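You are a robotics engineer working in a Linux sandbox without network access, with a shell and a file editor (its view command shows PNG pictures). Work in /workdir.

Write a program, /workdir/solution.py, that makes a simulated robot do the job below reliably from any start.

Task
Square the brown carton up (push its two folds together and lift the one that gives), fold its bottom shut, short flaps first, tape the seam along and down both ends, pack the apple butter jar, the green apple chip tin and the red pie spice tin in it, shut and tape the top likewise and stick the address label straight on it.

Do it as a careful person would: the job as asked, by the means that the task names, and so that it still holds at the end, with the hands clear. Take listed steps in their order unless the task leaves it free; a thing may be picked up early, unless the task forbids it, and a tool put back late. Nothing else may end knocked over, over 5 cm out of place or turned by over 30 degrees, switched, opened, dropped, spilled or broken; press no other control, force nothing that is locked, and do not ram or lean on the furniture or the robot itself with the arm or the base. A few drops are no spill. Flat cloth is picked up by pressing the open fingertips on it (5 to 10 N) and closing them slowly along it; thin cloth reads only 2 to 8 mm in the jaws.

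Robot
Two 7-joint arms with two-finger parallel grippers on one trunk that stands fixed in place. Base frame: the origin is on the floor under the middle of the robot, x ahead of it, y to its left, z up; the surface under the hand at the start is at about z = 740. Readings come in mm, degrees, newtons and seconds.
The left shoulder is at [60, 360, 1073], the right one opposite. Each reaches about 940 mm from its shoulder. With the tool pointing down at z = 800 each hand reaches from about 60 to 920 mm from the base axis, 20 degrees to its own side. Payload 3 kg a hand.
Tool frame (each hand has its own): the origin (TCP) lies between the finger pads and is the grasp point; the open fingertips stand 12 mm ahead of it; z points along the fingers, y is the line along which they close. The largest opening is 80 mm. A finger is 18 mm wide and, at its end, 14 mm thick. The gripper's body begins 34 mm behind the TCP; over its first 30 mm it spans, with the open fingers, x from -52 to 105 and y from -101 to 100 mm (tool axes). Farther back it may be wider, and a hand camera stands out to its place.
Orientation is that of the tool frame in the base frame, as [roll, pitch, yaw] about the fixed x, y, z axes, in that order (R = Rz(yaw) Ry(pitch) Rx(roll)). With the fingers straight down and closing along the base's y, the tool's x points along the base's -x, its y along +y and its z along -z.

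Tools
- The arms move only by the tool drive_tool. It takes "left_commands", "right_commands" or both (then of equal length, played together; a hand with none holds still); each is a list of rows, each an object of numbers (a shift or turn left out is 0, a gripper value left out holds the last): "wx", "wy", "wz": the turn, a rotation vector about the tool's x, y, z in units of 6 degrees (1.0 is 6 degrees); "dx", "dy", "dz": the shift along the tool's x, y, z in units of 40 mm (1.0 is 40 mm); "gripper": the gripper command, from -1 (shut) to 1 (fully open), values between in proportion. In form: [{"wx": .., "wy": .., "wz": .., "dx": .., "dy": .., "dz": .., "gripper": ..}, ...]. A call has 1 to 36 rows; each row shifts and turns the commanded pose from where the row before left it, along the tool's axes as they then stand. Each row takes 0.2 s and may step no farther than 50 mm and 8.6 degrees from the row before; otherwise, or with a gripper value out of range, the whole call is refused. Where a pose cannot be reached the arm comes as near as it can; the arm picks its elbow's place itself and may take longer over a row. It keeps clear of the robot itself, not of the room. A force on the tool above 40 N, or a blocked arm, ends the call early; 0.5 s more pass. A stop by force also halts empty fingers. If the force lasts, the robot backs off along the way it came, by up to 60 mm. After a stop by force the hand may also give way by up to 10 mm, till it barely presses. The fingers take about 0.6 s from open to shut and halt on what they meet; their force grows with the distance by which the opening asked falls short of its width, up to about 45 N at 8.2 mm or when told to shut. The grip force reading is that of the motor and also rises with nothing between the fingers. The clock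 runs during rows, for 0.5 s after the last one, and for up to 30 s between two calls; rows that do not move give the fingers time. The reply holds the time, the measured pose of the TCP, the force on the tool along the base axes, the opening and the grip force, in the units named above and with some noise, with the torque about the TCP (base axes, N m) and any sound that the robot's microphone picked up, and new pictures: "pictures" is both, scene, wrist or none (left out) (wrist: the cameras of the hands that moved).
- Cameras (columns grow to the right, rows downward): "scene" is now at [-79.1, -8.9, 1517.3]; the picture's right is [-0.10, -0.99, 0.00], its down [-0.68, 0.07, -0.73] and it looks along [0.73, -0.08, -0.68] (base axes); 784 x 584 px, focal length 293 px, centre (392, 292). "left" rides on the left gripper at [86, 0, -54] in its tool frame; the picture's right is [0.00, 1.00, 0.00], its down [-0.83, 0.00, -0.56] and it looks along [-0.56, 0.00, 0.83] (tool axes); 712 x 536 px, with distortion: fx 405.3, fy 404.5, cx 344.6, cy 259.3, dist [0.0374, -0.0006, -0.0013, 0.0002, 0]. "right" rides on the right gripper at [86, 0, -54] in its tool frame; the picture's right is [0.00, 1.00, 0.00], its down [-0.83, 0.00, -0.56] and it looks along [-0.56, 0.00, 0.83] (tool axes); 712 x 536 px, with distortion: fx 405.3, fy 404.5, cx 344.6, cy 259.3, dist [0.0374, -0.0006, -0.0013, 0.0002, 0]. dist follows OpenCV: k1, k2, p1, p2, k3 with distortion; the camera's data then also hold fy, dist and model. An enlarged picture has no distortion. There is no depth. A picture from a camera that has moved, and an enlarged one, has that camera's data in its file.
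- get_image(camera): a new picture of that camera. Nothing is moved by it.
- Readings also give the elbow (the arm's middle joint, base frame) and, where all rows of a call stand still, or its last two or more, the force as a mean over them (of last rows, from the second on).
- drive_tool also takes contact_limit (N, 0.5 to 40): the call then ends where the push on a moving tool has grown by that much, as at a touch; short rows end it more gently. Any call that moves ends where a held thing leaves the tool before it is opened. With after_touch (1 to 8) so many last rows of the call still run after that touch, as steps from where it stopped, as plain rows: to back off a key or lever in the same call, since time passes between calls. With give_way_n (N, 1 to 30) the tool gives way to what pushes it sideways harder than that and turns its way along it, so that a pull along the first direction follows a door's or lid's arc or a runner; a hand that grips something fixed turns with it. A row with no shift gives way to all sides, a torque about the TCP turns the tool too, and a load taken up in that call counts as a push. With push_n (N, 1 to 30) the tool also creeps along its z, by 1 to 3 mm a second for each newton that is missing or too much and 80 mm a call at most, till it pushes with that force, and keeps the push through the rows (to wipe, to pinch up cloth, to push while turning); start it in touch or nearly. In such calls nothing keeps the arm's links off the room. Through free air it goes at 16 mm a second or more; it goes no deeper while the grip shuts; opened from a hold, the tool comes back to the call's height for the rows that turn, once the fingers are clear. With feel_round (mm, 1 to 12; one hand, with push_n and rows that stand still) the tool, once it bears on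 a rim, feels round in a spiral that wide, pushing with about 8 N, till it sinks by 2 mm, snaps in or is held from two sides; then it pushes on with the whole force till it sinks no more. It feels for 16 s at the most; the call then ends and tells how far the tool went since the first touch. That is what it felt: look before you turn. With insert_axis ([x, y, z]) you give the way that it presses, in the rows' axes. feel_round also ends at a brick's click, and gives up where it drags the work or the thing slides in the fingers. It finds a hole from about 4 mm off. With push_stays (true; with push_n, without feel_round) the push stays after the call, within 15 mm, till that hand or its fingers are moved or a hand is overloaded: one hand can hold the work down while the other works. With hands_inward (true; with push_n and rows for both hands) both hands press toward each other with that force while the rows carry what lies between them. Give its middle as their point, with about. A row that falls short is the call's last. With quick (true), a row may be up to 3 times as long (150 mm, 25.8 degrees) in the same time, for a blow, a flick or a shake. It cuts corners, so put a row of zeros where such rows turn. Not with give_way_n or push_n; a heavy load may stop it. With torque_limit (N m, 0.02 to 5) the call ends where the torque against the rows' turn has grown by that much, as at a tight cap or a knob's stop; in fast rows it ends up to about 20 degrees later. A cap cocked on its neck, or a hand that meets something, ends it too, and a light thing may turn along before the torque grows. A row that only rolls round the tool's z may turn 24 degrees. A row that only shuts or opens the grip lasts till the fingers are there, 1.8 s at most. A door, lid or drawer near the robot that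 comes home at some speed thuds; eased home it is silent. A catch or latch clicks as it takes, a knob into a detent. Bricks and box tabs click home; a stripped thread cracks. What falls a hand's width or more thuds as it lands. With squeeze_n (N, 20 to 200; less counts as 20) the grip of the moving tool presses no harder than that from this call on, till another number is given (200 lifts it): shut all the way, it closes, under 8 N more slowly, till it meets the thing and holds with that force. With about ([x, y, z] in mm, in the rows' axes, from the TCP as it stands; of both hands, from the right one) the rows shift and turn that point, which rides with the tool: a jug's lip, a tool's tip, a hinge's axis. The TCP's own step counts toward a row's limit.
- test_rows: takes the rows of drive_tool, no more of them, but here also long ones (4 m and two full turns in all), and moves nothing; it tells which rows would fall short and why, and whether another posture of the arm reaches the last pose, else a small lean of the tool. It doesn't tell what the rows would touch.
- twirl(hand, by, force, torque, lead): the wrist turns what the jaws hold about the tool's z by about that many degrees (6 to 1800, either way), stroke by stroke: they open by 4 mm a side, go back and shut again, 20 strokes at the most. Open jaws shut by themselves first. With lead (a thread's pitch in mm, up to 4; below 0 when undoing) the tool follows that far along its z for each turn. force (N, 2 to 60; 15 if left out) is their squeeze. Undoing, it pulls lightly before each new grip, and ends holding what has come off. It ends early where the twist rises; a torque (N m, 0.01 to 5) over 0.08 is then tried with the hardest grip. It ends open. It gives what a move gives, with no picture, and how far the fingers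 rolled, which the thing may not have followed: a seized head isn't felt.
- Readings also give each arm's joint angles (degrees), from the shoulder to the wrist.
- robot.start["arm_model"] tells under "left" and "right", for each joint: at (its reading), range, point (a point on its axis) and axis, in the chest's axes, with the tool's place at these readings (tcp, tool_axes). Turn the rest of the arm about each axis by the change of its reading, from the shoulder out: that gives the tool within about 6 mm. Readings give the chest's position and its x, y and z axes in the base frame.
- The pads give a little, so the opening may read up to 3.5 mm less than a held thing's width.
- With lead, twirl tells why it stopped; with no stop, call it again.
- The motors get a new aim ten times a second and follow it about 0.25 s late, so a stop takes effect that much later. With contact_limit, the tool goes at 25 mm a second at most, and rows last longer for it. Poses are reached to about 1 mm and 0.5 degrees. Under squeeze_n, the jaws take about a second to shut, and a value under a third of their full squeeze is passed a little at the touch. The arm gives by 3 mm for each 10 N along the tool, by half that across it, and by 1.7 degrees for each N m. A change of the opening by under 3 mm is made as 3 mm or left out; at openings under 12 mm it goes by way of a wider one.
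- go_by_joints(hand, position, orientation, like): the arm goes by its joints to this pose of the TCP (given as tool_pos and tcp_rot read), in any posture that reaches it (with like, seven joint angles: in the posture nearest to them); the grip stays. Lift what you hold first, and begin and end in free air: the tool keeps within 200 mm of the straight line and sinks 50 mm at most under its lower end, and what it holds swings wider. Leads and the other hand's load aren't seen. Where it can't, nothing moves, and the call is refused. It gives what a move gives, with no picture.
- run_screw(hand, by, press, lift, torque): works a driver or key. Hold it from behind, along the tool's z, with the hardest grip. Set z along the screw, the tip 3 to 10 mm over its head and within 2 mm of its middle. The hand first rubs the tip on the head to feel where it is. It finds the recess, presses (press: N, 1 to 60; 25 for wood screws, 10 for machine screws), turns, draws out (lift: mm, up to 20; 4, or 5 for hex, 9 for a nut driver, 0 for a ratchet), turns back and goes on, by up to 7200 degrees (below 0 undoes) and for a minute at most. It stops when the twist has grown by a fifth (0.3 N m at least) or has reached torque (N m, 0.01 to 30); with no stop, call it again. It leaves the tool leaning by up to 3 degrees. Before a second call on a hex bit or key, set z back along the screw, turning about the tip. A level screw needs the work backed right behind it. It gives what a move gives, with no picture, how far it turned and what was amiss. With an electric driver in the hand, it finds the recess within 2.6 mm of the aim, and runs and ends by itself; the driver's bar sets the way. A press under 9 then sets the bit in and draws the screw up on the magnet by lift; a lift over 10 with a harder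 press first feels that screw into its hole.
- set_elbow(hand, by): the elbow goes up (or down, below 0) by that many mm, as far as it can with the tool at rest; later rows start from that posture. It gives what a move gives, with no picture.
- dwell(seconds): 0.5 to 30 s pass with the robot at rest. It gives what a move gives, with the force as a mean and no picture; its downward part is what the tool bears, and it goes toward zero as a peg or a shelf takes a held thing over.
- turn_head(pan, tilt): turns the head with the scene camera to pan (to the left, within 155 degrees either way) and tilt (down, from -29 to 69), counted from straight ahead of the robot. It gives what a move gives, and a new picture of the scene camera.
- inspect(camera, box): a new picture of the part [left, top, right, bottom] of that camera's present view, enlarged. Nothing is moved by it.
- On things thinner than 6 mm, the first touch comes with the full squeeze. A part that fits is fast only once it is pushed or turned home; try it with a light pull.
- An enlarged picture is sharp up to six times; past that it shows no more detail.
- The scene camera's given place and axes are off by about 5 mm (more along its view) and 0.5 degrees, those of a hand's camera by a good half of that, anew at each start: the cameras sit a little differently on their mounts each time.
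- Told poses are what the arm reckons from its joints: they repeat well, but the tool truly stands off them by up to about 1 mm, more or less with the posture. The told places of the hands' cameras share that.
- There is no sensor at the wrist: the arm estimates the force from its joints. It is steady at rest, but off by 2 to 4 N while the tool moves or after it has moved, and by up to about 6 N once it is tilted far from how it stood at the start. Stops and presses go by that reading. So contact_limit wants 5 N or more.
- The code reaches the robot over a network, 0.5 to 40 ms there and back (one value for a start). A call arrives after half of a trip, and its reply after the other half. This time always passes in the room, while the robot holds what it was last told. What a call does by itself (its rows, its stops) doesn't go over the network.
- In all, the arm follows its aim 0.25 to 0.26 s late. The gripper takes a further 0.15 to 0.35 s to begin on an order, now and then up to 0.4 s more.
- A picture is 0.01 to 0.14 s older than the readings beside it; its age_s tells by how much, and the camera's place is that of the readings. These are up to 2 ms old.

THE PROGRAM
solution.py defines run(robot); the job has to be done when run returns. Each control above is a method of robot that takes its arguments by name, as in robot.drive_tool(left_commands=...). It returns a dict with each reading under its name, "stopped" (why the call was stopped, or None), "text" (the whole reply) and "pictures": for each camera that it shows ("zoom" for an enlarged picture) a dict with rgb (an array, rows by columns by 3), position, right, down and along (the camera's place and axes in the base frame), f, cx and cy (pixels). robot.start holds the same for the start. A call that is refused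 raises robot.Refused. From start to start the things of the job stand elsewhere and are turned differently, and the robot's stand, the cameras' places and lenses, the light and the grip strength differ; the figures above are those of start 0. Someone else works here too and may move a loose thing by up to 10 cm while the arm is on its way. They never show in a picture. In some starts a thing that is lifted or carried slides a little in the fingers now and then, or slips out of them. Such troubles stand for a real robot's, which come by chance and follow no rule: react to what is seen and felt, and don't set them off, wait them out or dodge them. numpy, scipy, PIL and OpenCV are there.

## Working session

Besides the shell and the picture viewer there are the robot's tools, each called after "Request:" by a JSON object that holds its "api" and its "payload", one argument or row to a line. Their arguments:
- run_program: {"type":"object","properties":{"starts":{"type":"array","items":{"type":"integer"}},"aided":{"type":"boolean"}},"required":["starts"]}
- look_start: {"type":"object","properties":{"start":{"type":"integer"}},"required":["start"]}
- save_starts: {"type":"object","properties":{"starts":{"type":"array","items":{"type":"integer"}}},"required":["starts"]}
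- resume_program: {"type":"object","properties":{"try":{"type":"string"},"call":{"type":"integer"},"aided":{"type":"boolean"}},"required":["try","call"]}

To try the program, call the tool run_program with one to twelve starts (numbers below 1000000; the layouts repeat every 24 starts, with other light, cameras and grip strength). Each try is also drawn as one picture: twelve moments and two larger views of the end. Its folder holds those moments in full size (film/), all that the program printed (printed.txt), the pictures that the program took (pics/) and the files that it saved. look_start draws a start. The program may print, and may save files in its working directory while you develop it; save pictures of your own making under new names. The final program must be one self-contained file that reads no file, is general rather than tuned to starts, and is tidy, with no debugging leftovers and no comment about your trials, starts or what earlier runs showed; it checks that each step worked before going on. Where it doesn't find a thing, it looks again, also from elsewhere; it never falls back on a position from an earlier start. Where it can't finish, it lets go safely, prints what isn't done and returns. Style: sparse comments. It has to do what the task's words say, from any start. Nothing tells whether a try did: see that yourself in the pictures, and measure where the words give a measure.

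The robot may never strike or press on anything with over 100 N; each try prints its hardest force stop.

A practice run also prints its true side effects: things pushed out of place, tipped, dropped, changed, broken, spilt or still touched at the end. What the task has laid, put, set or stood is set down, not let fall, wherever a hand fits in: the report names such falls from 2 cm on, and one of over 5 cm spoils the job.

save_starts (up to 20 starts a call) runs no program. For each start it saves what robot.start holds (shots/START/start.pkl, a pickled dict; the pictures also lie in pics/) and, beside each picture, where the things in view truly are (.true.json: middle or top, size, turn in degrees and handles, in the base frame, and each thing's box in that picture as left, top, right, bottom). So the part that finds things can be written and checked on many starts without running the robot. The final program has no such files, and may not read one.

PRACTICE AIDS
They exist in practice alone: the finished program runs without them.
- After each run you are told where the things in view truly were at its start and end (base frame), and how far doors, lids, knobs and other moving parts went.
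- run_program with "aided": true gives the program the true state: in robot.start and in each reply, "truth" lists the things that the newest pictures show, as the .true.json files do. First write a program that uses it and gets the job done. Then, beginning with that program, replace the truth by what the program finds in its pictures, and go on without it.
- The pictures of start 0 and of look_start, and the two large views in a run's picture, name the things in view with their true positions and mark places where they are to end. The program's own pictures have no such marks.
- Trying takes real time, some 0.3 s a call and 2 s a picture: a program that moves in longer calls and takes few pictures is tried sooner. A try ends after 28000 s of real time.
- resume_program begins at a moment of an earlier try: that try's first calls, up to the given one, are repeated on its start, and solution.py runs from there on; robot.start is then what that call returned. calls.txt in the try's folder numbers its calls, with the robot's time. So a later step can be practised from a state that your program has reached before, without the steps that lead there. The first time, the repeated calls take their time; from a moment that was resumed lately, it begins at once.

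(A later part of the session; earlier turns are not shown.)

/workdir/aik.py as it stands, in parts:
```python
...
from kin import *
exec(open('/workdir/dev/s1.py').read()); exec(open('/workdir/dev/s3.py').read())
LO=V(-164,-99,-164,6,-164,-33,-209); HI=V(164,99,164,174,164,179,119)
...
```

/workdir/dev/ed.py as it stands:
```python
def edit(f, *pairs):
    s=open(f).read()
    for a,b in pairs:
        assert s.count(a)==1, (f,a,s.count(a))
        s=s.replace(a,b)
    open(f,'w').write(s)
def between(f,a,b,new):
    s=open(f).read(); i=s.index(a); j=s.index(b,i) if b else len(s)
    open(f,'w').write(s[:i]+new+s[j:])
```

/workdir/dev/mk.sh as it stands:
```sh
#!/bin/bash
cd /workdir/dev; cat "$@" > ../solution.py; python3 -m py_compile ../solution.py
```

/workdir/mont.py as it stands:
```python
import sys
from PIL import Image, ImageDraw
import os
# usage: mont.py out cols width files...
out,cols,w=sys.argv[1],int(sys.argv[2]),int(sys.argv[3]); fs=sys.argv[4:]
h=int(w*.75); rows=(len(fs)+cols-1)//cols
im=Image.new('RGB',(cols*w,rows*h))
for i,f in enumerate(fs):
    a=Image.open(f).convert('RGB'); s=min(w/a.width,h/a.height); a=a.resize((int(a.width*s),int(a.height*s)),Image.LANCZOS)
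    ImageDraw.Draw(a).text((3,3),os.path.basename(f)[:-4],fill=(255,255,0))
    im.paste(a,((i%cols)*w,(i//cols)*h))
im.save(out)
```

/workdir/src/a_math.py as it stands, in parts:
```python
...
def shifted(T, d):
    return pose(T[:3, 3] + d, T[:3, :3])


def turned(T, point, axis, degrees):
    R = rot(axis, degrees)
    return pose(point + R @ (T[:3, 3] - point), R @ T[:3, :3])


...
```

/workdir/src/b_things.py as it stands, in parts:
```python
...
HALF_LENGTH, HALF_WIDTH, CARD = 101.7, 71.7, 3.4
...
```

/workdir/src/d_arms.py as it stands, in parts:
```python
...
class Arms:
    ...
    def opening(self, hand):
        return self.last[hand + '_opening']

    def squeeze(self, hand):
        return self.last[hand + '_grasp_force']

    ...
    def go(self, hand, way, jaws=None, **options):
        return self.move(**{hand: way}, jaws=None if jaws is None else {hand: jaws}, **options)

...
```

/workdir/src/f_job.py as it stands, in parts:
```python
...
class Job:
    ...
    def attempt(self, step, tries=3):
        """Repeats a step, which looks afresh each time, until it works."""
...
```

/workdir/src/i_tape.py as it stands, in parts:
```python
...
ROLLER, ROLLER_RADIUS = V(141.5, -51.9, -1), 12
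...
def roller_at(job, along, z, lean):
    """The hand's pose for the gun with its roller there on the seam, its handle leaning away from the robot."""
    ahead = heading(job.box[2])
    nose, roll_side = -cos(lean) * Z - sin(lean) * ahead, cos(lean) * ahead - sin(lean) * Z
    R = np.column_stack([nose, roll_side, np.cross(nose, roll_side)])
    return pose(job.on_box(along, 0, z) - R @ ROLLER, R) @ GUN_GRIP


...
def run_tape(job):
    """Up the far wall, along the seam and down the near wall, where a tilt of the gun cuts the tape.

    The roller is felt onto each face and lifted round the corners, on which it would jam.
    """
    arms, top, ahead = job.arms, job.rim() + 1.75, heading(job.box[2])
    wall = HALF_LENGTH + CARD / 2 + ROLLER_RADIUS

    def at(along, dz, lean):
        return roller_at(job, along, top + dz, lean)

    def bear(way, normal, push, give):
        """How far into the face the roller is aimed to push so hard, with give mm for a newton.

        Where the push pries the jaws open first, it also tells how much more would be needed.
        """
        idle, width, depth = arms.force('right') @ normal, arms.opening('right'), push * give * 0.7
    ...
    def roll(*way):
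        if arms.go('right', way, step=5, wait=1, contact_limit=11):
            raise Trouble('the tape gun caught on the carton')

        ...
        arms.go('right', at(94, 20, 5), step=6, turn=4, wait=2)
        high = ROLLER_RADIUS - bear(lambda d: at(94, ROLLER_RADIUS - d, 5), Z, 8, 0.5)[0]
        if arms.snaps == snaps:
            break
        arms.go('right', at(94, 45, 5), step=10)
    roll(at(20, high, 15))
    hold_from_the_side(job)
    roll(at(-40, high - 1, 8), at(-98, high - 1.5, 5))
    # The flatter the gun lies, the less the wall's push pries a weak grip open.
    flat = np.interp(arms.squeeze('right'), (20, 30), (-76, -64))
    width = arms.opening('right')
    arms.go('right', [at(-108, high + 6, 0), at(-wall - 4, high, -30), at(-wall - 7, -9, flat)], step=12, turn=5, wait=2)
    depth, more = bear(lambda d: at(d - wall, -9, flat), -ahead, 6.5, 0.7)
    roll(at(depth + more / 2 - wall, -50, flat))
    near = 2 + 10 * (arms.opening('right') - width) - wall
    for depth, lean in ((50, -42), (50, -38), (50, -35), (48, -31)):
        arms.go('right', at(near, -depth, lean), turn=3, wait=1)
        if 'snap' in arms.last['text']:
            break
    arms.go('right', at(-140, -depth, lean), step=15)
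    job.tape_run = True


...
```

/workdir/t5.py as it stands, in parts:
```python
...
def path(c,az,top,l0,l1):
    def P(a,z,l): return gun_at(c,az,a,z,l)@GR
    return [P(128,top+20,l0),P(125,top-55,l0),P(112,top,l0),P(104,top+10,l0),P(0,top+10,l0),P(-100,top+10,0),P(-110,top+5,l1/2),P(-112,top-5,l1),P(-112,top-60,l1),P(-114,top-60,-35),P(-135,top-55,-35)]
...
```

```bash
cd /workdir && cat go.sh x.sh lg.sh mk.sh; cat dev/log.py dev/stages.py dev/ed.py; cat lib.py; ls dev
```

```text
#!/bin/sh
# go.sh [last stage|-] [state json] : dev build
cd /workdir
{ if [ -n "$2" ]; then echo "STATE = _json.loads('''$(cat $2)''')"; else echo "STATE = None"; fi
  echo "BASE = STATE['call'] if STATE else 0"
  echo "def run(robot): run_stages(robot, STATE, '$1')"; } > dev/_tail.py
./mk.sh dev/log.py dev/_tail.py
[ -n "$2" ] && grep -o '"call": [0-9]*' $2; true
#!/bin/sh
# x.sh dev/file.py state.json : runs exp(job) from that state
cd /workdir; { echo "STATE = _json.loads('''$(cat $2)''')"; echo "BASE = STATE['call']"
cat <<'F'
def run(robot):
    job = Job(Spy(robot)); restore(job, STATE)
    try: exp(job)
    except Exception as t: print('FAILED', repr(t)); log(_tb.format_exc())
F
} > dev/_tail.py; ./mk.sh dev/log.py $1 dev/_tail.py; grep -o '"call": [0-9]*' $2
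#!/bin/sh
# lg.sh RUN FROM TO [width] : compact log between two patterns (Q=1 keeps joints)
sed -n "/$2/,/$3/p" /workdir/runs/$1*/log.txt | grep -v "^  File\|^    [a-z~^]\|>home:\|>swing:" | sed 's/drive [a-z_]*:[0-9]*>//; s/_logged_box:[0-9]*>//; s/ T[-0-9.]*,[-0-9.,]*//g; s/\[[0-9.]*\] //; s/; the commanded pose.*//' | { if [ -z "$Q" ]; then sed 's/ q[-0-9,]*//g'; else cat; fi; } | cut -c1-${4:-170}
#!/bin/sh
# mk.sh [extra dev files] : builds solution.py from src/ (plus dev files)
cd /workdir; cat src/[a-z]_*.py "$@" > solution.py
python3 -m py_compile solution.py


# ---- dev logging
import json as _json, traceback as _tb
np.set_printoptions(precision=1, suppress=True, linewidth=200)
SEEN = {}
LOG = open('log.txt', 'w')
def log(*a): print(*a, file=LOG, flush=True)
def both(*a): print(*a); log(*a)
class Spy:
    def __init__(self, robot): self.r, self.n, self.start, self.t, self.Refused = robot, 0, robot.start, 0, robot.Refused
    def __getattr__(self, name):
        def f(**kw):
            r = getattr(self.r, name)(**kw); self.n += 1; self.t = r.get('time_s', self.t)
            T = {t['name']: t for t in r.get('truth', [])}
            who = [f'{x.name}:{x.lineno}' for x in _tb.extract_stack()[:-1] if x.name not in ('call', 'move', 'go', 'grip', 'look', 'zoom', 'zoom_at', 'attempt', 'run', '<module>', '_run_code', '_run_module_as_main', 'run_path', '_run_module_code')][-2:]
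            s = f'{self.n + BASE} [{self.t:.1f}] {name[:5]} ' + '>'.join(who)
            if name in ('inspect', 'get_image'):
                SEEN.clear(); SEEN.update(T)
                c = T.get('brown carton')
                s += ' ' + ' '.join(f"{n[13:].replace(' flap','').replace('bottom','B').replace('top','T')}={v['now']}" for n, v in sorted(T.items()) if 'now' in v and abs(v['now']) > .9 and 'back wall' not in n) + (f" {c['centre']} {c['yaw']} {c['tilt']}" if c else '')
            elif name != 'test_rows':
                for h in HANDS:
                    if h + '_commands' in kw or kw.get('hand') == h or name == 'dwell':
                        s += f" |{h[0]} p" + ','.join(f'{v:.1f}' for v in r[h+'_tool_pos']) + ' F' + ','.join(f'{v:.1f}' for v in r[h+'_force']) + (' T' + ','.join(f'{v:.2f}' for v in r[h+'_torque']) if 'tape' in s or 'bear' in s or 'exp' in s else '') + f" o{r[h+'_opening']:.1f} g{r[h+'_grasp_force']:.0f} q" + ','.join(f'{v:.0f}' for v in r[h+'_joint angles'])
                if r['stopped']: s += f" STOP {r['stopped']}"
                s += ' ' + ' '.join(l[:170] for l in r['text'].split('\n') if not l.startswith(('time_s','left_','right_','left joints','right joints','chest','head','stops so far','stopped in','hardest')))
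            log(s)
            return r
        return f
def dump(job, name, n):
    d = dict(lenses={k: (l.grey.tolist(), l.error.tolist()) for k, l in job.eyes.lenses.items()},
             table=[float(job.eyes.table.front), float(job.eyes.table.left), None if job.eyes.table.leaflet is None else job.eyes.table.leaflet.tolist()],
             goods={g.name: list(map(float, p)) for g, p in job.goods.items()}, site=[job.site.work.tolist(), job.site.flat.tolist(), float(job.site.shelf)],
             call=n, stage=name, bottom_up=job.bottom_up, flaps=list(map(float, job.flaps)), packed={g.name: float(a) for g, a in job.packed.items()}, **{k: getattr(job, k).tolist() for k in ('box', 'gun', 'gun_home', 'label')})
    _json.dump(d, open(f'state_{name}.json', 'w'))
def restore(job, d):
    for k, (g, e) in d['lenses'].items(): job.eyes.lenses[k].grey, job.eyes.lenses[k].error = V(*g), V(*e)
    t = d['table']; job.eyes.table = Table(t[0], t[1], None if t[2] is None else np.array(t[2]))
    job.goods = {g: V(*d['goods'][g.name]) for g in GOODS if g.name in d['goods']}
    job.site = Site(V(*d['site'][0]), V(*d['site'][1]), d['site'][2])
    for k in ('box', 'gun', 'gun_home', 'label'): setattr(job, k, V(*d.get(k, d['gun'])))
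    job.bottom_up = d.get('bottom_up', True); job.flaps = V(*d.get('flaps', OPEN)); job.packed = {g: d['packed'][g.name] for g in GOODS if g.name in d.get('packed', {})}
    job.eyes.wide = job.eyes.look('scene')
_locate_box = Job.locate_box
def _logged_box(self, name, *a, **k):
    r = _locate_box(self, name, *a, **k); log('      box', name, self.box, r[0]); return r
Job.locate_box = _logged_box
_print = print
def print(*a, **k):
    _print(*a, **k)
    if 'file' not in k: log('!!', *a)
def both(*a): print(*a)
def _wrap(name, show=lambda a, r: r):
    f = globals()[name]
    def g(*a, **k):
        r = f(*a, **k); log('      ' + name, show(a, r)); return r
    globals()[name] = g
_wrap('near_flap_angle'); _wrap('taped'); _wrap('label_on_top'); _wrap('goods_inside', lambda a, r: {g.colour: round(float(v), 1) for g, v in r.items()})
NAMES = 'look room square stand fold1 tape1 tip upright spread jar green red erect fold2 tape2 gunback label press'.split()
def run_stages(robot, state=None, last=None):
    spy = Spy(robot); job = Job(spy); stages = list(zip(NAMES, STEPS))
    if state:
        restore(job, state); stages = stages[NAMES.index(state['stage']) + 1:]
    for name, (_, f, tries) in stages:
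        try: job.attempt(f, tries)
        except Exception as t:
            print(f'FAILED {name} at call {spy.n + BASE}: {t!r}'); log(_tb.format_exc()); return job
        dump(job, name, spy.n + BASE); log(f'== {name} done, call {spy.n + BASE}, t={spy.t:.0f} box {job.box}')
        if name == last: break
    print(f'done to {name}, call {spy.n + BASE}')
    return job
_side = hold_from_the_side
def hold_from_the_side(job):
    job.eyes.look('right'); _side(job)
_put = put_gun_down
def put_gun_down(job):
    job.eyes.look('right'); _put(job)
_hold = hold_flaps
def hold_flaps(job):
    job.eyes.look('right'); _hold(job)
_fit = fit
def fit(*a, **k):
    r = _fit(*a, **k)
    if len(a[1]) == 7: log('      fit7', r[0], '%.2f' % r[1])
    return r
def _label(job):
    locate_standing(job, SHUT, close=True); job.attempt(take_label); stick_label(job)
STAGES = [('look', lambda j: j.attempt(look_round)), ('room', make_room), ('square', lambda j: j.attempt(square_up, iter((9, 10.5, 8)))),
          ('stand', stand_bottom_up), ('fold1', fold_flaps), ('tape1', tape_seam), ('tip', tip_on_end), ('upright', stand_upright),
          ('spread', spread_long_flaps), ('pack', lambda j: [j.attempt(pack_good, g) for g in GOODS]), ('erect', erect_long_flaps),
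          ('fold2', fold_flaps), ('tape2', tape_seam), ('gunback', return_gun), ('label', _label), ('press', press_label)]
def edit(f, *pairs):
    s=open(f).read()
    for a,b in pairs:
        assert s.count(a)==1, (f,a,s.count(a))
        s=s.replace(a,b)
    open(f,'w').write(s)
def between(f,a,b,new):
    s=open(f).read(); i=s.index(a); j=s.index(b,i) if b else len(s)
    open(f,'w').write(s[:i]+new+s[j:])
import glob, json, os, sys, time, pickle
for f in sorted(glob.glob('/workdir/src/[a-y]_*.py')): exec(compile(open(f).read(), f, 'exec'))
import tools
np.set_printoptions(precision=1, suppress=True, linewidth=200)
def draw(view, solids, img=None, col=(0,255,255)):
    img = np.clip(view.rgb,0,255).astype(np.uint8) if img is None else img
    for s in solids:
        h = cv2.convexHull(view.project(s).astype(np.float32))
        cv2.polylines(img, [np.round(h*16).astype(np.int32)], True, col, 1, cv2.LINE_AA, 4)
    return img
def show(view, colour, solids, reach=4, k=2, tone=False):
    t=view.tone(colour); o=Outline(view,t,solids,reach); uv=o.points(np.vstack(solids))
    img=(np.dstack([t]*3)*200 if tone else np.clip(view.rgb,0,255)).astype(np.uint8)
    img=cv2.resize(img,None,fx=k,fy=k,interpolation=cv2.INTER_LINEAR)
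    for a,b,keep in zip(uv,o.edge,o.keep):
        if keep:
            cv2.circle(img,tuple(((a+.5)*k).astype(int)),1,(0,255,255),-1); cv2.circle(img,tuple(((b+.5)*k).astype(int)),1,(255,0,0),-1)
    lo=np.maximum(uv.min(0)-25,0).astype(int)*k; hi=(uv.max(0)+25).astype(int)*k
    return img[lo[1]:hi[1],lo[0]:hi[0]]
def sheet(ims,cols,w,name='v/a.png'):
    ims=[cv2.resize(a,(w,int(a.shape[0]*w/a.shape[1])),interpolation=cv2.INTER_AREA) for a in ims]
    rows=[]
    for i in range(0,len(ims),cols):
        r=ims[i:i+cols]; h=max(a.shape[0] for a in r); row=np.zeros((h,w*cols,3),np.uint8)
        for j,a in enumerate(r): row[:a.shape[0],j*w:(j+1)*w]=a
        rows.append(row)
    tools.save('/workdir/'+name,np.vstack(rows))
def true_things(i):
    T={}
    for f in glob.glob(f'/workdir/shots/{i%24}/pics/*.true.json'):
        for t in json.load(open(f))['things']: T[t['name']]=t
    return T
def true_flat(i):
    T=true_things(i)
    if 'brown carton' in T: c=T['brown carton']; return V(*(V(*c['centre'])+70*heading(c['yaw']))[:2],c['yaw'])
    c=T['brown carton inside']; y=c['yaw']; p=V(*c.get('centre',c.get('top')))+45*heading(y+90)+70*heading(y); return V(p[0],p[1],y)
def pics(d,kind): return [tools.load(f) for f in sorted(glob.glob(f'/workdir/{d}/pics/*_{kind}.png')) if not os.path.basename(f).startswith('000')]
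def state(run, stage='look'): return json.load(open(glob.glob(f'/workdir/runs/{run}/state_{stage}.json')[0]))
def view_of(run, name):
    cam = name.split('_')[1]; cam = 'scene' if cam == 'zoom' else cam
    L = Lens(6, .6); g, e = state(run)['lenses'][cam]; L.grey, L.error = V(*g), V(*e)
    return View(tools.load(f'/workdir/runs/{run}/pics/{name}.png'), L)
import re
def shots(run):
    """[(log line index, picture name)] for every picture the program took, and the log lines"""
    L = open(f'/workdir/runs/{run}/log.txt').read().split('\n')
    idx = [i for i, l in enumerate(L) if re.match(r'\d+ \[[\d.]+\] (get_i|inspe|turn_)', l)]
    names = sorted((os.path.basename(f)[:-4] for f in glob.glob(f'/workdir/runs/{run}/pics/*.png') if not os.path.basename(f).startswith('000')), key=lambda s: int(s.split('_')[0]))
    assert len(idx) == len(names), (len(idx), len(names))
    return list(zip(idx, names)), L
def nums(s): return V(*map(float, re.findall(r'-?\d+\.?\d*', s)))
class FakeJob(Job):
    def __init__(self, box, bottom_up): self.box, self.bottom_up = V(*box), bottom_up
_tail.py
base.py
dbg.py
e1.py
e2.py
e3.py
e4.py
e60.py
e61.py
ed.py
log.py
mk.sh
r.py
r_full.py
s1.py
s2.py
s3.py
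s4.py
sol_055.py
stages.py
survey.py
x1.py
x2.py
x3.py
x4.py
x5.py
x6.py
```

```bash
cd /workdir && ls runs/059_start7 runs/059_start7/pics && Q=1 ./lg.sh 059 "^149" "== tape1" 200
```

```text
runs/059_start7:
calls.txt
film
film.png
log.txt
pics
printed.txt
solution.py
state_tape1.json
state_tip.json
state_upright.json

runs/059_start7/pics:
184_scene.json
184_scene.png
185_zoom.json
185_zoom.png
187_left.json
187_left.png
189_zoom.json
189_zoom.png
191_right.json
191_right.png
197_right.json
197_right.png
212_right.json
212_right.png
231_right.json
231_right.png
236_zoom.json
236_zoom.png
239_left.json
239_left.png
243_zoom.json
243_zoom.png
245_left.json
245_left.png
248_zoom.json
248_zoom.png
260_zoom.json
260_zoom.png
262_left.json
262_left.png
264_zoom.json
264_zoom.png
266_left.json
266_left.png
279_zoom.json
279_zoom.png
281_left.json
281_left.png
283_zoom.json
283_zoom.png
149 get_i run_stages:1817>restore:1797 back B=42.7 [617.0, -53.0, 861.0] 2.0 90
150 inspe locate_box:803 back B=42.7 [617.0, -53.0, 861.0] 2.0 90
151 look_over:710 |l p531.4,17.6,1148.8 F0.5,0.3,-1.7 o79.8 g0 q13,4,24,102,-2,74,39 
152 get_i locate_box:811>look_over:711 back B=42.7 back T=1.2 front B=37.4 left B=86.0 left wall=89.9 right B=86.0 right wall=89.9 [617.0, -53.0, 861.0] 2.0 90
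      box standing [616.2  19.9   1.7] [87.8 42.8 81.6 37.9 90.2]
      near_flap_angle 44
154 inspe search:745>zoom_across:707 back B=42.7 [617.0, -53.0, 861.0] 2.0 90
155 locate_gun:1242 |r p722.4,-356.2,883.0 F-1.7,-1.0,-1.0 o49.9 g0 q20,30,-20,112,20,27,-12 
156 get_i take_gun:1285>locate_gun:1243 back B=42.7 front B=37.4 left B=86.0 left wall=89.9 right B=86.0 right wall=89.9 [617.0, -53.0, 861.0] 2.0 90
157 grip_gun:1255 |r p750.6,-357.9,814.5 F-0.7,-0.4,-1.1 o46.0 g0 q16,42,-16,104,23,24,-13 
158 grip_gun:1256 |r p750.8,-357.5,763.2 F-1.5,0.0,1.4 o46.0 g0 q14,48,-13,101,24,20,-14 
159 grip_gun:1258 |r p750.7,-357.5,763.2 F-1.8,0.2,2.0 o22.1 g20 q14,48,-13,101,24,20,-14 
160 take_gun:1291 |r p750.6,-358.4,883.3 F-0.6,0.4,-2.9 o22.1 g20 q19,34,-20,105,20,31,-11 
161 get_i tape_seam:1462>hold_flaps:1834 back B=42.7 front B=37.4 left B=86.0 right B=86.0 right wall=89.9 [617.0, -53.0, 861.0] 2.0 90
162 hold_flaps:1331 |l p541.0,16.7,987.8 F0.0,-0.6,-0.7 o69.7 g0 q16,13,21,115,-6,52,41 
163 hold_flaps:1333 |l p541.4,15.0,928.0 F0.4,-0.5,11.8 o67.9 g0 q17,19,20,118,-9,45,43 
164 run_tape:1384 |r p669.1,-174.6,1161.1 F-1.0,2.2,-4.1 o22.1 g20 q15,15,-18,103,81,90,61 
165 run_tape:1386 |r p776.8,28.6,1140.9 F-2.4,0.4,-4.6 o22.1 g20 q24,42,-12,66,89,75,71 
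166 run_tape:1387 |r p766.1,28.9,1048.3 F-1.3,0.1,-4.4 o22.1 g20 q25,45,-12,73,93,74,60 
167 bear:1371 |r p747.7,28.2,1048.6 F0.2,1.7,-4.4 o22.1 g20 q26,41,-11,80,93,73,57 
168 bear:1371 |r p744.4,27.9,1049.7 F1.4,0.0,-4.5 o22.3 g20 q26,40,-11,81,93,73,57 heard: rip
169 bear:1371 |r p739.9,27.7,1049.0 F1.0,-0.2,-5.5 o22.5 g20 q26,40,-11,82,93,73,56 
170 roll:1381 |r p738.0,27.7,1115.4 F-1.1,0.3,-6.1 o22.1 g20 q26,35,-11,81,90,73,64 heard: rip
171 run_tape:1391 |r p757.8,28.4,1110.3 F-3.1,1.4,-4.2 o22.1 g20 q24,41,-11,72,89,76,75 
172 bear:1371 |r p758.4,29.0,1101.8 F-1.8,1.0,1.0 o22.1 g20 q24,42,-11,72,89,76,74 heard: rip
173 bear:1371 |r p758.3,29.0,1101.6 F-1.5,1.0,3.0 o22.1 g20 q24,42,-11,72,89,76,74 
174 roll:1381 |r p714.4,27.0,1088.9 F-0.5,1.0,4.4 o22.1 g20 q26,35,-12,84,90,77,79 heard: rip, rip
175 get_i run_tape:1397>hold_from_the_side:1828 back B=90.1 back T=2.2 front B=90.3 left B=90.0 left wall=89.9 right B=90.0 [616.0, -52.0, 861.0] 2.0 90
176 hold_from_the_side:1347 |l p540.5,16.9,946.1 F0.6,0.1,-2.5 o69.7 g0 q16,17,20,117,-8,47,42 
177 hold_from_the_side:1348 |l p624.7,77.0,955.9 F0.9,1.5,-2.0 o59.8 g0 q7,20,13,116,60,44,-115 
178 hold_from_the_side:1350 |l p625.7,77.1,928.5 F1.0,2.5,16.2 o59.8 g0 q6,23,14,116,62,43,-118 
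179 roll:1381 |r p565.7,23.2,1095.9 F-4.6,-0.6,-2.8 o22.3 g20 q31,10,-8,119,92,67,59 heard: rip, rip, rip, rip
180 run_tape:1402 |r p328.9,16.4,982.3 F-1.8,0.5,-4.9 o23.0 g20 q38,-7,4,163,140,68,-61 
181 bear:1371 |r p338.0,16.9,981.1 F-5.2,-0.1,-3.2 o23.0 g20 q37,-5,4,162,139,68,-60 heard: rip
182 bear:1371 |r p339.3,17.0,980.4 F-8.8,0.5,-2.7 o23.0 g20 q37,-5,4,161,138,68,-60 
183 roll:1381 |r p338.9,17.2,941.1 F-3.8,1.0,-2.9 o23.0 g20 q36,3,3,160,139,74,-66 heard: rip
184 run_tape:1407 |r p414.6,17.5,1020.2 F-3.4,1.7,-3.5 o23.9 g20 q33,-5,1,149,121,59,-13 
185 run_tape:1407 |r p425.6,18.6,1026.5 F-5.0,0.7,-5.7 o23.9 g20 q33,-4,1,148,118,58,-6 
186 run_tape:1407 |r p433.1,18.6,1030.7 F-6.5,0.9,-0.6 o23.7 g20 q32,-4,0,146,116,58,-1 
187 run_tape:1407 |r p444.1,19.5,1038.1 F-7.2,0.9,-1.6 o23.7 g20 q32,-3,-0,144,113,58,5 
188 run_tape:1410 |r p412.6,18.3,1037.2 F-3.0,-1.2,-4.6 o23.7 g20 q33,-7,1,149,116,57,3 
189 leave_seam:1420 |r p412.5,18.3,1130.6 F-2.0,1.6,-4.6 o23.7 g20 q38,-19,-2,147,108,50,18 
190 leave_seam:1422 |l p450.4,449.5,1050.7 F0.5,2.1,-0.5 o59.8 g0 q-26,-25,12,147,6,58,-18 
191 leave_seam:1424 |r p588.7,23.1,1173.1 F-2.9,2.1,-3.9 o22.1 g20 q31,7,-9,113,89,66,63 heard: snap
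192 get_i tape_seam:1467>put_gun_down:1831 back B=90.1 back T=1.5 front B=90.2 left B=89.9 left wall=89.9 right B=89.9 right wall=89.9 [618.0, -53.0, 861.0] 2.0 90
193 put_gun_down:1305 |r p686.2,-380.8,933.8 F-0.5,0.5,0.4 o0.0 g16 q21,20,-23,120,15,29,-11 STOP stopped in row 33 (right hand): the held thing left the tool
!! Trying again: stopped in row 33 (right hand): the held thing left the tool
194 let_go:672 |r p672.3,-379.8,991.7 F-0.7,0.1,0.1 o0.0 g15 q23,12,-26,122,9,35,-7 
196 inspe locate_box:803 back B=90.1 [618.0, -53.0, 861.0] 2.0 90
      box standing [615.8  20.1   2. ] [90.4 85.8 90.  85.2 89.8]
      taped True
      taped True
197 fully_taped:1451 |l p650.0,142.7,1035.1 F1.3,0.2,-2.1 o79.8 g0 q-4,17,27,103,-9,62,-52 
198 look_over:710 |l p707.8,21.0,971.7 F1.0,0.2,-0.8 o79.8 g0 q2,44,37,76,-27,68,-122 
199 get_i fully_taped:1452>look_over:711 back B=90.1 back T=1.5 front B=90.2 left B=89.9 left wall=89.9 right B=89.9 right wall=89.9 [618.0, -53.0, 861.0] 2.0 90
200 fully_taped:1453 |l p651.0,141.9,1034.8 F0.7,0.2,-1.8 o79.8 g0 q-5,18,28,103,-9,62,-52 
      taped True
== tape1 done, call 200, t=444 box [615.8  20.1   2. ]
```

```bash
cd /workdir && python3 mont.py v/a.png 3 520 runs/059_start7/pics/197_right.png runs/059_start7/pics/212_right.png runs/059_start7/pics/231_right.png
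```

```text
(no output)
```

View /workdir/v/a.png

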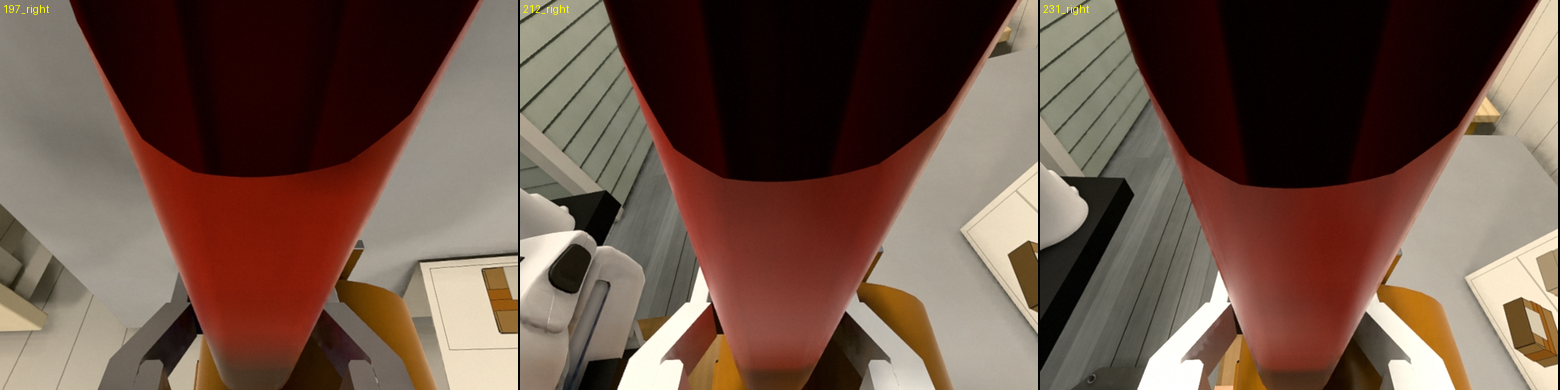

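```bash
cd /workdir && cat > /tmp/e.py <<'E'
import sys; sys.path.insert(0,'/workdir/dev')
from ed import *
between('/workdir/src/i_tape.py', "    # The flatter the gun lies", "    job.tape_run = True", '''    # The flatter the gun lies, the less the wall's push pries a weak grip open.
    flat = np.interp(arms.squeeze('right'), (20, 30), (-76, -64))
    arms.go('right', [at(-108, high + 6, 0), at(-wall - 4, high, -30), at(-wall - 7, -9, flat)], step=12, turn=5, wait=2)
    sag = pried()
    depth, more = bear(lambda d: at(d - wall, -9, flat, sag), -ahead, 6.5, 0.7)
    roll(at(depth + more / 2 - wall, -50, flat, sag))
    for depth, lean in ((50, -52), (50, -42), (50, -38), (50, -35), (48, -31)):
        arms.go('right', at(2 - wall, -depth, lean, pried()), turn=3, wait=1)
        if 'snap' in arms.last['text']:
            break
    arms.go('right', shifted(arms.aimed['right'], -28 * ahead), step=15)
''')
edit('/workdir/src/i_tape.py', ('''    def at(along, dz, lean):
        return roller_at(job, along, top + dz, lean)

    def bear(''', '''    def at(along, dz, lean, sag=0):
        T = roller_at(job, along, top + dz, lean)
        return turned(T, T[:3, 3], np.cross(Z, ahead), -sag)

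    def pried():
        """The angle by which the gun has turned between the jaws, going by their opening."""
        return (arms.opening('right') - shut) / 0.26

    def bear('''),
('''    wall = HALF_LENGTH + CARD / 2 + ROLLER_RADIUS

    def at(''', '''    wall, shut = HALF_LENGTH + CARD / 2 + ROLLER_RADIUS, arms.opening('right')

    def at('''))
E
python3 /tmp/e.py && cat > dev/x7.py <<'E'
_go = Arms.go
PICS = [False]
def _go2(self, hand, way, **k):
    r = _go(self, hand, way, **k)
    if PICS[0] and hand == 'right': self.robot.get_image(camera='right')
    return r
Arms.go = _go2
_s2 = hold_from_the_side
def hold_from_the_side(job):
    _s2(job); PICS[0] = True
_l2 = leave_seam
def leave_seam(job):
    PICS[0] = False; _l2(job)
def exp(job):
    job.attempt(tape_seam)
E
./x.sh dev/x7.py runs/056_start7/state_fold1.json
```

```text
"call": 148
```

Request:
{"api": "resume_program", "payload": {
  "try": "056_start7",
  "call": 148,
  "aided": true
}}

```text
start 7: the program ran to its end; ended at 449 s after 58 calls; force stops 0; side effects: none; picture: runs/060_start7/film.png
truly, at the start (base frame, mm): brown carton middle [697.0, 163.0, 742.0], turned -79.0 degrees; apple butter jar middle [721.0, 322.0, 773.0], turned -121.0 degrees; brown carton inside top [653.0, 155.0, 813.0], turned -79.0 degrees; green apple chip tin middle [851.0, 395.0, 775.0], turned -155.0 degrees; red pie spice tin middle [554.0, 312.0, 767.0], turned -173.0 degrees; address label middle [579.0, -167.0, 815.0], turned -86.0 degrees; brown carton left bottom flap middle [611.0, 178.0, 748.0], turned to 0.0 degrees (shut 90.0, open 0.0); brown carton left wall middle [692.0, 193.0, 748.0], turned to 2.0 degrees (shut 90.0, open 0.0); brown carton front bottom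 flap middle [612.0, 148.0, 742.0], turned to 0.0 degrees (shut 90.0, open 0.0); label feeder middle [605.0, -166.0, 777.0], turned -86.0 degrees; brown carton left top flap middle [773.0, 208.0, 748.0], turned to 0.0 degrees (shut 90.0, open 0.0); brown carton back bottom flap middle [638.0, 10.0, 751.0], turned to 0.0 degrees (shut 90.0, open 0.0); brown carton right bottom flap middle [647.0, -19.0, 744.0], turned to -0.0 degrees (shut 90.0, open 0.0); brown carton front top flap middle [782.0, 179.0, 742.0], turned to 0.0 degrees (shut 90.0, open 0.0)
truly, at the end (base frame, mm): brown carton middle [618.0, -52.0, 861.0], turned 2.0 degrees; apple butter jar middle [658.0, 538.0, 773.0], turned -121.0 degrees; brown carton inside top [615.0, 20.0, 906.0], turned 2.0 degrees; green apple chip tin middle [556.0, 539.0, 775.0], turned -155.0 degrees; red pie spice tin middle [559.0, 638.0, 767.0], turned 127.0 degrees; address label middle [579.0, -167.0, 815.0], turned -86.0 degrees; brown carton back bottom flap middle [614.0, 56.0, 912.0], turned to 90.0 degrees (shut 90.0, open 0.0); brown carton right bottom flap middle [681.0, 22.0, 908.0], turned to 89.7 degrees (shut 90.0, open 0.0); brown carton back wall middle [613.0, 92.0, 861.0], turned to 90.1 degrees (shut 90.0, open 0.0); brown carton front bottom flap middle [616.0, -16.0, 912.0], turned to 90.0 degrees (shut 90.0, open 0.0); brown carton left bottom flap middle [549.0, 18.0, 908.0], turned to 89.7 degrees (shut 90.0, open 0.0); brown carton right wall middle [717.0, 24.0, 861.0], turned to 89.9 degrees (shut 90.0, open 0.0); brown carton left wall middle [513.0, 17.0, 861.0], turned to 89.9 degrees (shut 90.0, open 0.0); brown carton back top flap middle [613.0, 91.0, 775.0], turned to 1.6 degrees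 (shut 90.0, open 0.0); brown carton right top flap middle [717.0, 23.0, 779.0], turned to -0.0 degrees (shut 90.0, open 0.0); brown carton left top flap middle [513.0, 17.0, 779.0], turned to 0.0 degrees (shut 90.0, open 0.0)
truly, parts that move: brown carton left bottom flap turns from 90 (shut) to 0 (open) degrees: 0 at the start, 0 to 89.8 on the way, 89.7 at the end; brown carton left wall turns from 90 (shut) to 0 (open) degrees: 2 at the start, 2 to 89.9 on the way, 89.9 at the end; brown carton front bottom flap turns from 90 (shut) to 0 (open) degrees: 0 at the start, 0 to 90.1 on the way, 90 at the end; brown carton left top flap turns from 90 (shut) to 0 (open) degrees: 0 at the start, 0 to 0 on the way, 0 at the end; brown carton back bottom flap turns from 90 (shut) to 0 (open) degrees: 0 at the start, 0 to 90 on the way, 90 at the end; brown carton right bottom flap turns from 90 (shut) to 0 (open) degrees: -0 at the start, -0 to 89.8 on the way, 89.7 at the end; brown carton front top flap turns from 90 (shut) to 0 (open) degrees: 0 at the start, 0 to 0.8 on the way, 0.8 at the end; brown carton back wall turns from 90 (shut) to 0 (open) degrees: 90.1 at the start, 90.1 to 90.1 on the way, 90.1 at the end
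```

```bash
cd /workdir && ./lg.sh 060 "^178" "^230" 200 | grep -v get_i; ls runs/060_start7/pics/*right.png | tr '\n' ' '
```

```text
178 _go2:1847 |r p564.6,23.1,1096.9 F-4.5,-0.7,-3.4 o22.3 g20 heard: rip, rip, rip, rip
180 _go2:1847 |r p328.6,17.3,981.5 F-3.0,-0.3,-5.4 o22.8 g20 
182 _go2:1847 |r p336.7,17.5,980.5 F-9.2,-0.4,-3.0 o23.0 g20 heard: rip
184 _go2:1847 |r p337.1,17.6,939.6 F-7.1,1.1,-2.1 o23.0 g20 heard: rip
186 _go2:1847 |r p383.5,18.1,1000.3 F-1.0,2.2,-3.2 o23.7 g21 
188 _go2:1847 |r p407.8,18.8,1019.1 F-6.9,1.2,-2.9 o24.2 g20 heard: snap
190 _go2:1847 |r p380.5,18.5,1018.6 F-3.1,0.2,-3.8 o24.2 g20 
192 _go2:1847 |r p380.3,18.2,1102.8 F-2.6,2.0,-6.2 o24.2 g20 
193 _go2:1847 |l p449.7,450.8,1049.9 F0.8,1.2,-1.7 o59.8 g0 
194 _go2:1847 |r p589.3,23.7,1172.2 F-2.7,0.2,-2.8 o22.1 g20 
196 _go2:1847 |r p750.8,-357.2,881.1 F-2.1,1.4,-3.4 o22.1 g20 
197 _go2:1847 |r p749.4,-357.6,763.8 F0.4,0.7,-2.4 o22.1 g20 
198 put_gun_down:1307 |r p749.7,-357.7,762.7 F-1.9,1.5,0.6 o46.0 g0 
199 _go2:1847 |r p749.1,-358.2,872.3 F0.5,1.8,-0.2 o46.0 g0 
202 inspe locate_box:803 back B=90.0 [618.0, -52.0, 861.0] 2.0 90
      box standing [615.5  21.3   2.1] [90.3 86.  90.  85.2 89.8]
      taped True
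      taped True
203 _go2:1847 |l p651.4,142.3,1035.3 F0.7,0.1,-2.0 o79.8 g0 
204 _go2:1847 |l p708.2,22.1,971.1 F0.6,0.3,-1.3 o79.8 g0 
206 _go2:1847 |l p651.2,142.3,1035.1 F-0.3,1.3,-2.6 o79.8 g0 
      taped True
runs/060_start7/pics/191_right.png runs/060_start7/pics/197_right.png runs/060_start7/pics/211_right.png runs/060_start7/pics/217_right.png runs/060_start7/pics/219_right.png runs/060_start7/pics/221_right.png runs/060_start7/pics/223_right.png runs/060_start7/pics/225_right.png runs/060_start7/pics/228_right.png runs/060_start7/pics/230_right.png runs/060_start7/pics/234_right.png 
```

```bash
cd /workdir && python3 mont.py v/a.png 4 390 runs/060_start7/pics/{197,217,219,223,225,228,230,234}_right.png
```

```text
(no output)
```

View /workdir/v/a.png

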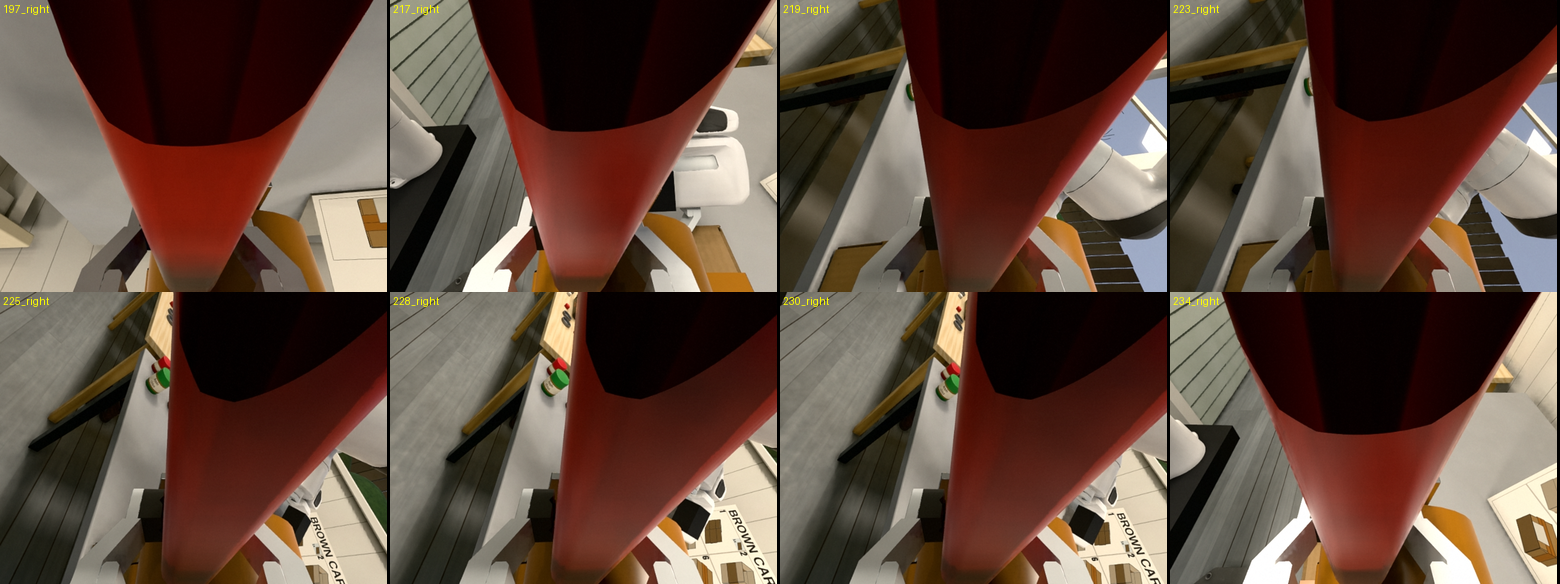

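```bash
cd /workdir && sed -n '/== tip done/,$p' runs/059_start7/log.txt | cut -c1-190 | head -24; sed -n '/== square done/,/== stand done/p' runs/056_start7/log.txt | cut -c1-170 | grep -v "inspe\|box"
```

```text
== tip done, call 221, t=486 box [642.6  99.    1.9]
222 [486.2] inspe stand_upright:1523>stands_on_end:1480 back B=90.1 back T=1.4 left B=89.9 left wall=89.9 [645.0, 26.0, 843.0] 92.0 90
223 [489.5] drive stands_on_end:1480>look_over:710 |l p598.0,96.8,1166.9 F0.9,0.8,-1.5 o80.0 g0 q20,7,6,96,-0,77,28 
224 [489.5] get_i stands_on_end:1480>look_over:711 back B=90.1 back T=1.4 front B=90.2 left B=89.9 left wall=89.9 right B=89.9 [645.0, 26.0, 843.0] 92.0 90
225 [492.3] drive stands_on_end:1481>home:656 |l p450.4,450.4,1050.3 F0.1,0.3,-3.3 o80.0 g0 q4,-25,-16,147,-8,58,-7 
      fit7 [642.6  99.1   1.8   1.8   2.4   0.    0.7] 0.82
      fit7 [625.7  98.1   1.9  11.1  -5.6   0.   -5.1] 0.53
226 [495.6] go_by hang_by_flap:1088>swing:638 |l p448.2,92.6,1128.5 F-1.3,1.4,-0.2 o80.0 g0 q-24,-59,66,162,-1,-5,-33 
227 [497.1] drive stand_upright:1525>hang_by_flap:1089 |l p498.8,93.5,979.5 F0.7,1.8,-0.5 o80.0 g0 q-54,-65,101,158,10,-26,-22 
228 [498.4] drive stand_upright:1525>hang_by_flap:1090 |l p550.9,95.9,961.7 F-0.5,1.5,-1.4 o80.0 g0 q-66,-66,105,150,8,-29,-21 
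229 [500.3] drive stand_upright:1525>hang_by_flap:1091 |l p550.5,95.6,963.7 F-2.0,1.6,3.8 o5.3 g20 q-66,-67,104,150,8,-30,-21 
230 [504.7] drive run_stages:1819>stand_upright:1529 |l p711.5,30.0,935.9 F1.0,0.5,-2.1 o3.5 g20 q-126,-47,141,78,31,65,-77 
231 [506.8] drive run_stages:1819>stand_upright:1530 |l p712.0,29.7,890.8 F2.5,0.9,-0.6 o3.5 g20 q-126,-51,142,79,33,61,-78 
232 [508.1] drive run_stages:1819>stand_upright:1531 |l p712.0,29.7,890.8 F2.2,0.9,-0.2 o30.4 g0 q-126,-51,142,79,33,61,-78 
233 [509.4] drive run_stages:1819>stand_upright:1532 |l p711.9,29.7,950.3 F0.1,0.4,-2.5 o30.4 g0 q-125,-47,139,77,32,67,-78 
234 [513.1] drive stands_on_end:1479>home:656 |l p448.5,449.5,1048.1 F0.3,-0.2,-0.8 o30.4 g0 q-137,40,128,145,-33,66,14 
235 [518.2] go_by home:659>swing:638 |l p450.1,449.8,1050.4 F1.9,0.5,-1.6 o30.4 g0 q5,-26,-17,147,-9,58,-6 
236 [518.2] inspe stand_upright:1534>stands_on_end:1480 back T=1.4 [612.0, -46.0, 792.0] -179.0 90
237 [521.6] drive stands_on_end:1480>look_over:710 |l p566.1,27.7,1165.2 F0.7,0.8,-1.9 o80.0 g0 q24,8,11,95,-1,78,35 
238 [521.6] get_i stands_on_end:1480>look_over:711 back T=1.4 left wall=89.9 right B=89.8 right wall=89.9 [612.0, -46.0, 792.0] -179.0 90
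239 [524.7] drive stands_on_end:1481>home:656 |l p449.3,450.5,1049.0 F0.8,1.2,-1.0 o80.0 g0 q4,-26,-17,147,-8,58,-6 
      fit7 [639.6  31.7   1.5 -11.5   3.1   0.   -2.9] 0.34
      fit7 [612.4  26.7   1.3   0.5   1.7   0.6   0.9] 0.86
240 [524.7] inspe _logged_box:1800>locate_box:803 back T=1.4 [612.0, -46.0, 792.0] -179.0 90
88 [185.2] drive stand_bottom_up:1081>hang_by_flap:1069 |l p471.6,129.3,919.6 F-0.4,0.0,-1.6 o78.0 g0 q-56,-69,113,162,20,-33,-19 
89 [186.1] drive stand_bottom_up:1081>hang_by_flap:1070 |l p494.1,131.9,911.6 F-0.5,0.2,-0.1 o78.0 g0 q-58,-78,108,160,4,-32,-2 left hand out of reach, approached as far 
!! Trying again: a pose was out of reach
90 [187.2] drive run_stages:1755>let_go:661 |l p494.2,131.4,941.3 F-0.7,0.2,-1.2 o78.0 g0 q-56,-74,103,161,0,-32,-6 
91 [191.3] drive let_go:664>home:645 |l p450.4,449.6,1051.3 F-0.2,0.4,-0.9 o78.0 g0 q-33,-26,19,147,10,58,-21 
92 [193.1] go_by home:648>swing:627 |l p449.6,450.0,1050.7 F0.5,0.9,-0.8 o78.0 g0 q5,-26,-17,147,-9,58,-6 
94 [197.6] drive stand_bottom_up:1081>hang_by_flap:1069 |l p472.8,128.6,920.2 F-0.8,0.6,-1.9 o78.0 g0 q-30,4,70,155,-128,56,68 
95 [198.9] drive stand_bottom_up:1081>hang_by_flap:1070 |l p523.6,131.0,901.1 F-0.3,0.6,0.0 o78.0 g0 q-27,19,61,149,-137,63,62 
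96 [200.9] drive stand_bottom_up:1081>hang_by_flap:1071 |l p524.1,131.2,901.4 F-0.4,1.5,1.2 o4.8 g20 q-27,20,60,149,-138,64,62 
97 [207.6] drive run_stages:1755>stand_bottom_up:1084 |l p610.2,101.2,1007.7 F1.5,0.8,-2.1 o3.5 g20 q-4,16,31,110,-10,57,33 
98 [209.7] drive run_stages:1755>stand_bottom_up:1085 |l p610.4,100.9,962.8 F0.3,1.3,-1.8 o3.5 g20 q-3,20,30,112,-12,51,34 
99 [211.0] drive run_stages:1755>stand_bottom_up:1086 |l p610.4,101.0,962.8 F0.2,1.2,-1.5 o30.4 g0 q-3,20,30,112,-12,51,34 
100 [212.3] drive run_stages:1755>stand_bottom_up:1087 |l p609.5,101.0,1022.9 F0.1,-0.2,-1.8 o30.4 g0 q-3,15,31,109,-9,58,32 
102 [216.6] go_by home:648>swing:627 |l p450.0,450.6,1049.5 F0.4,1.7,-1.1 o30.4 g0 q5,-26,-17,147,-8,58,-6 
```

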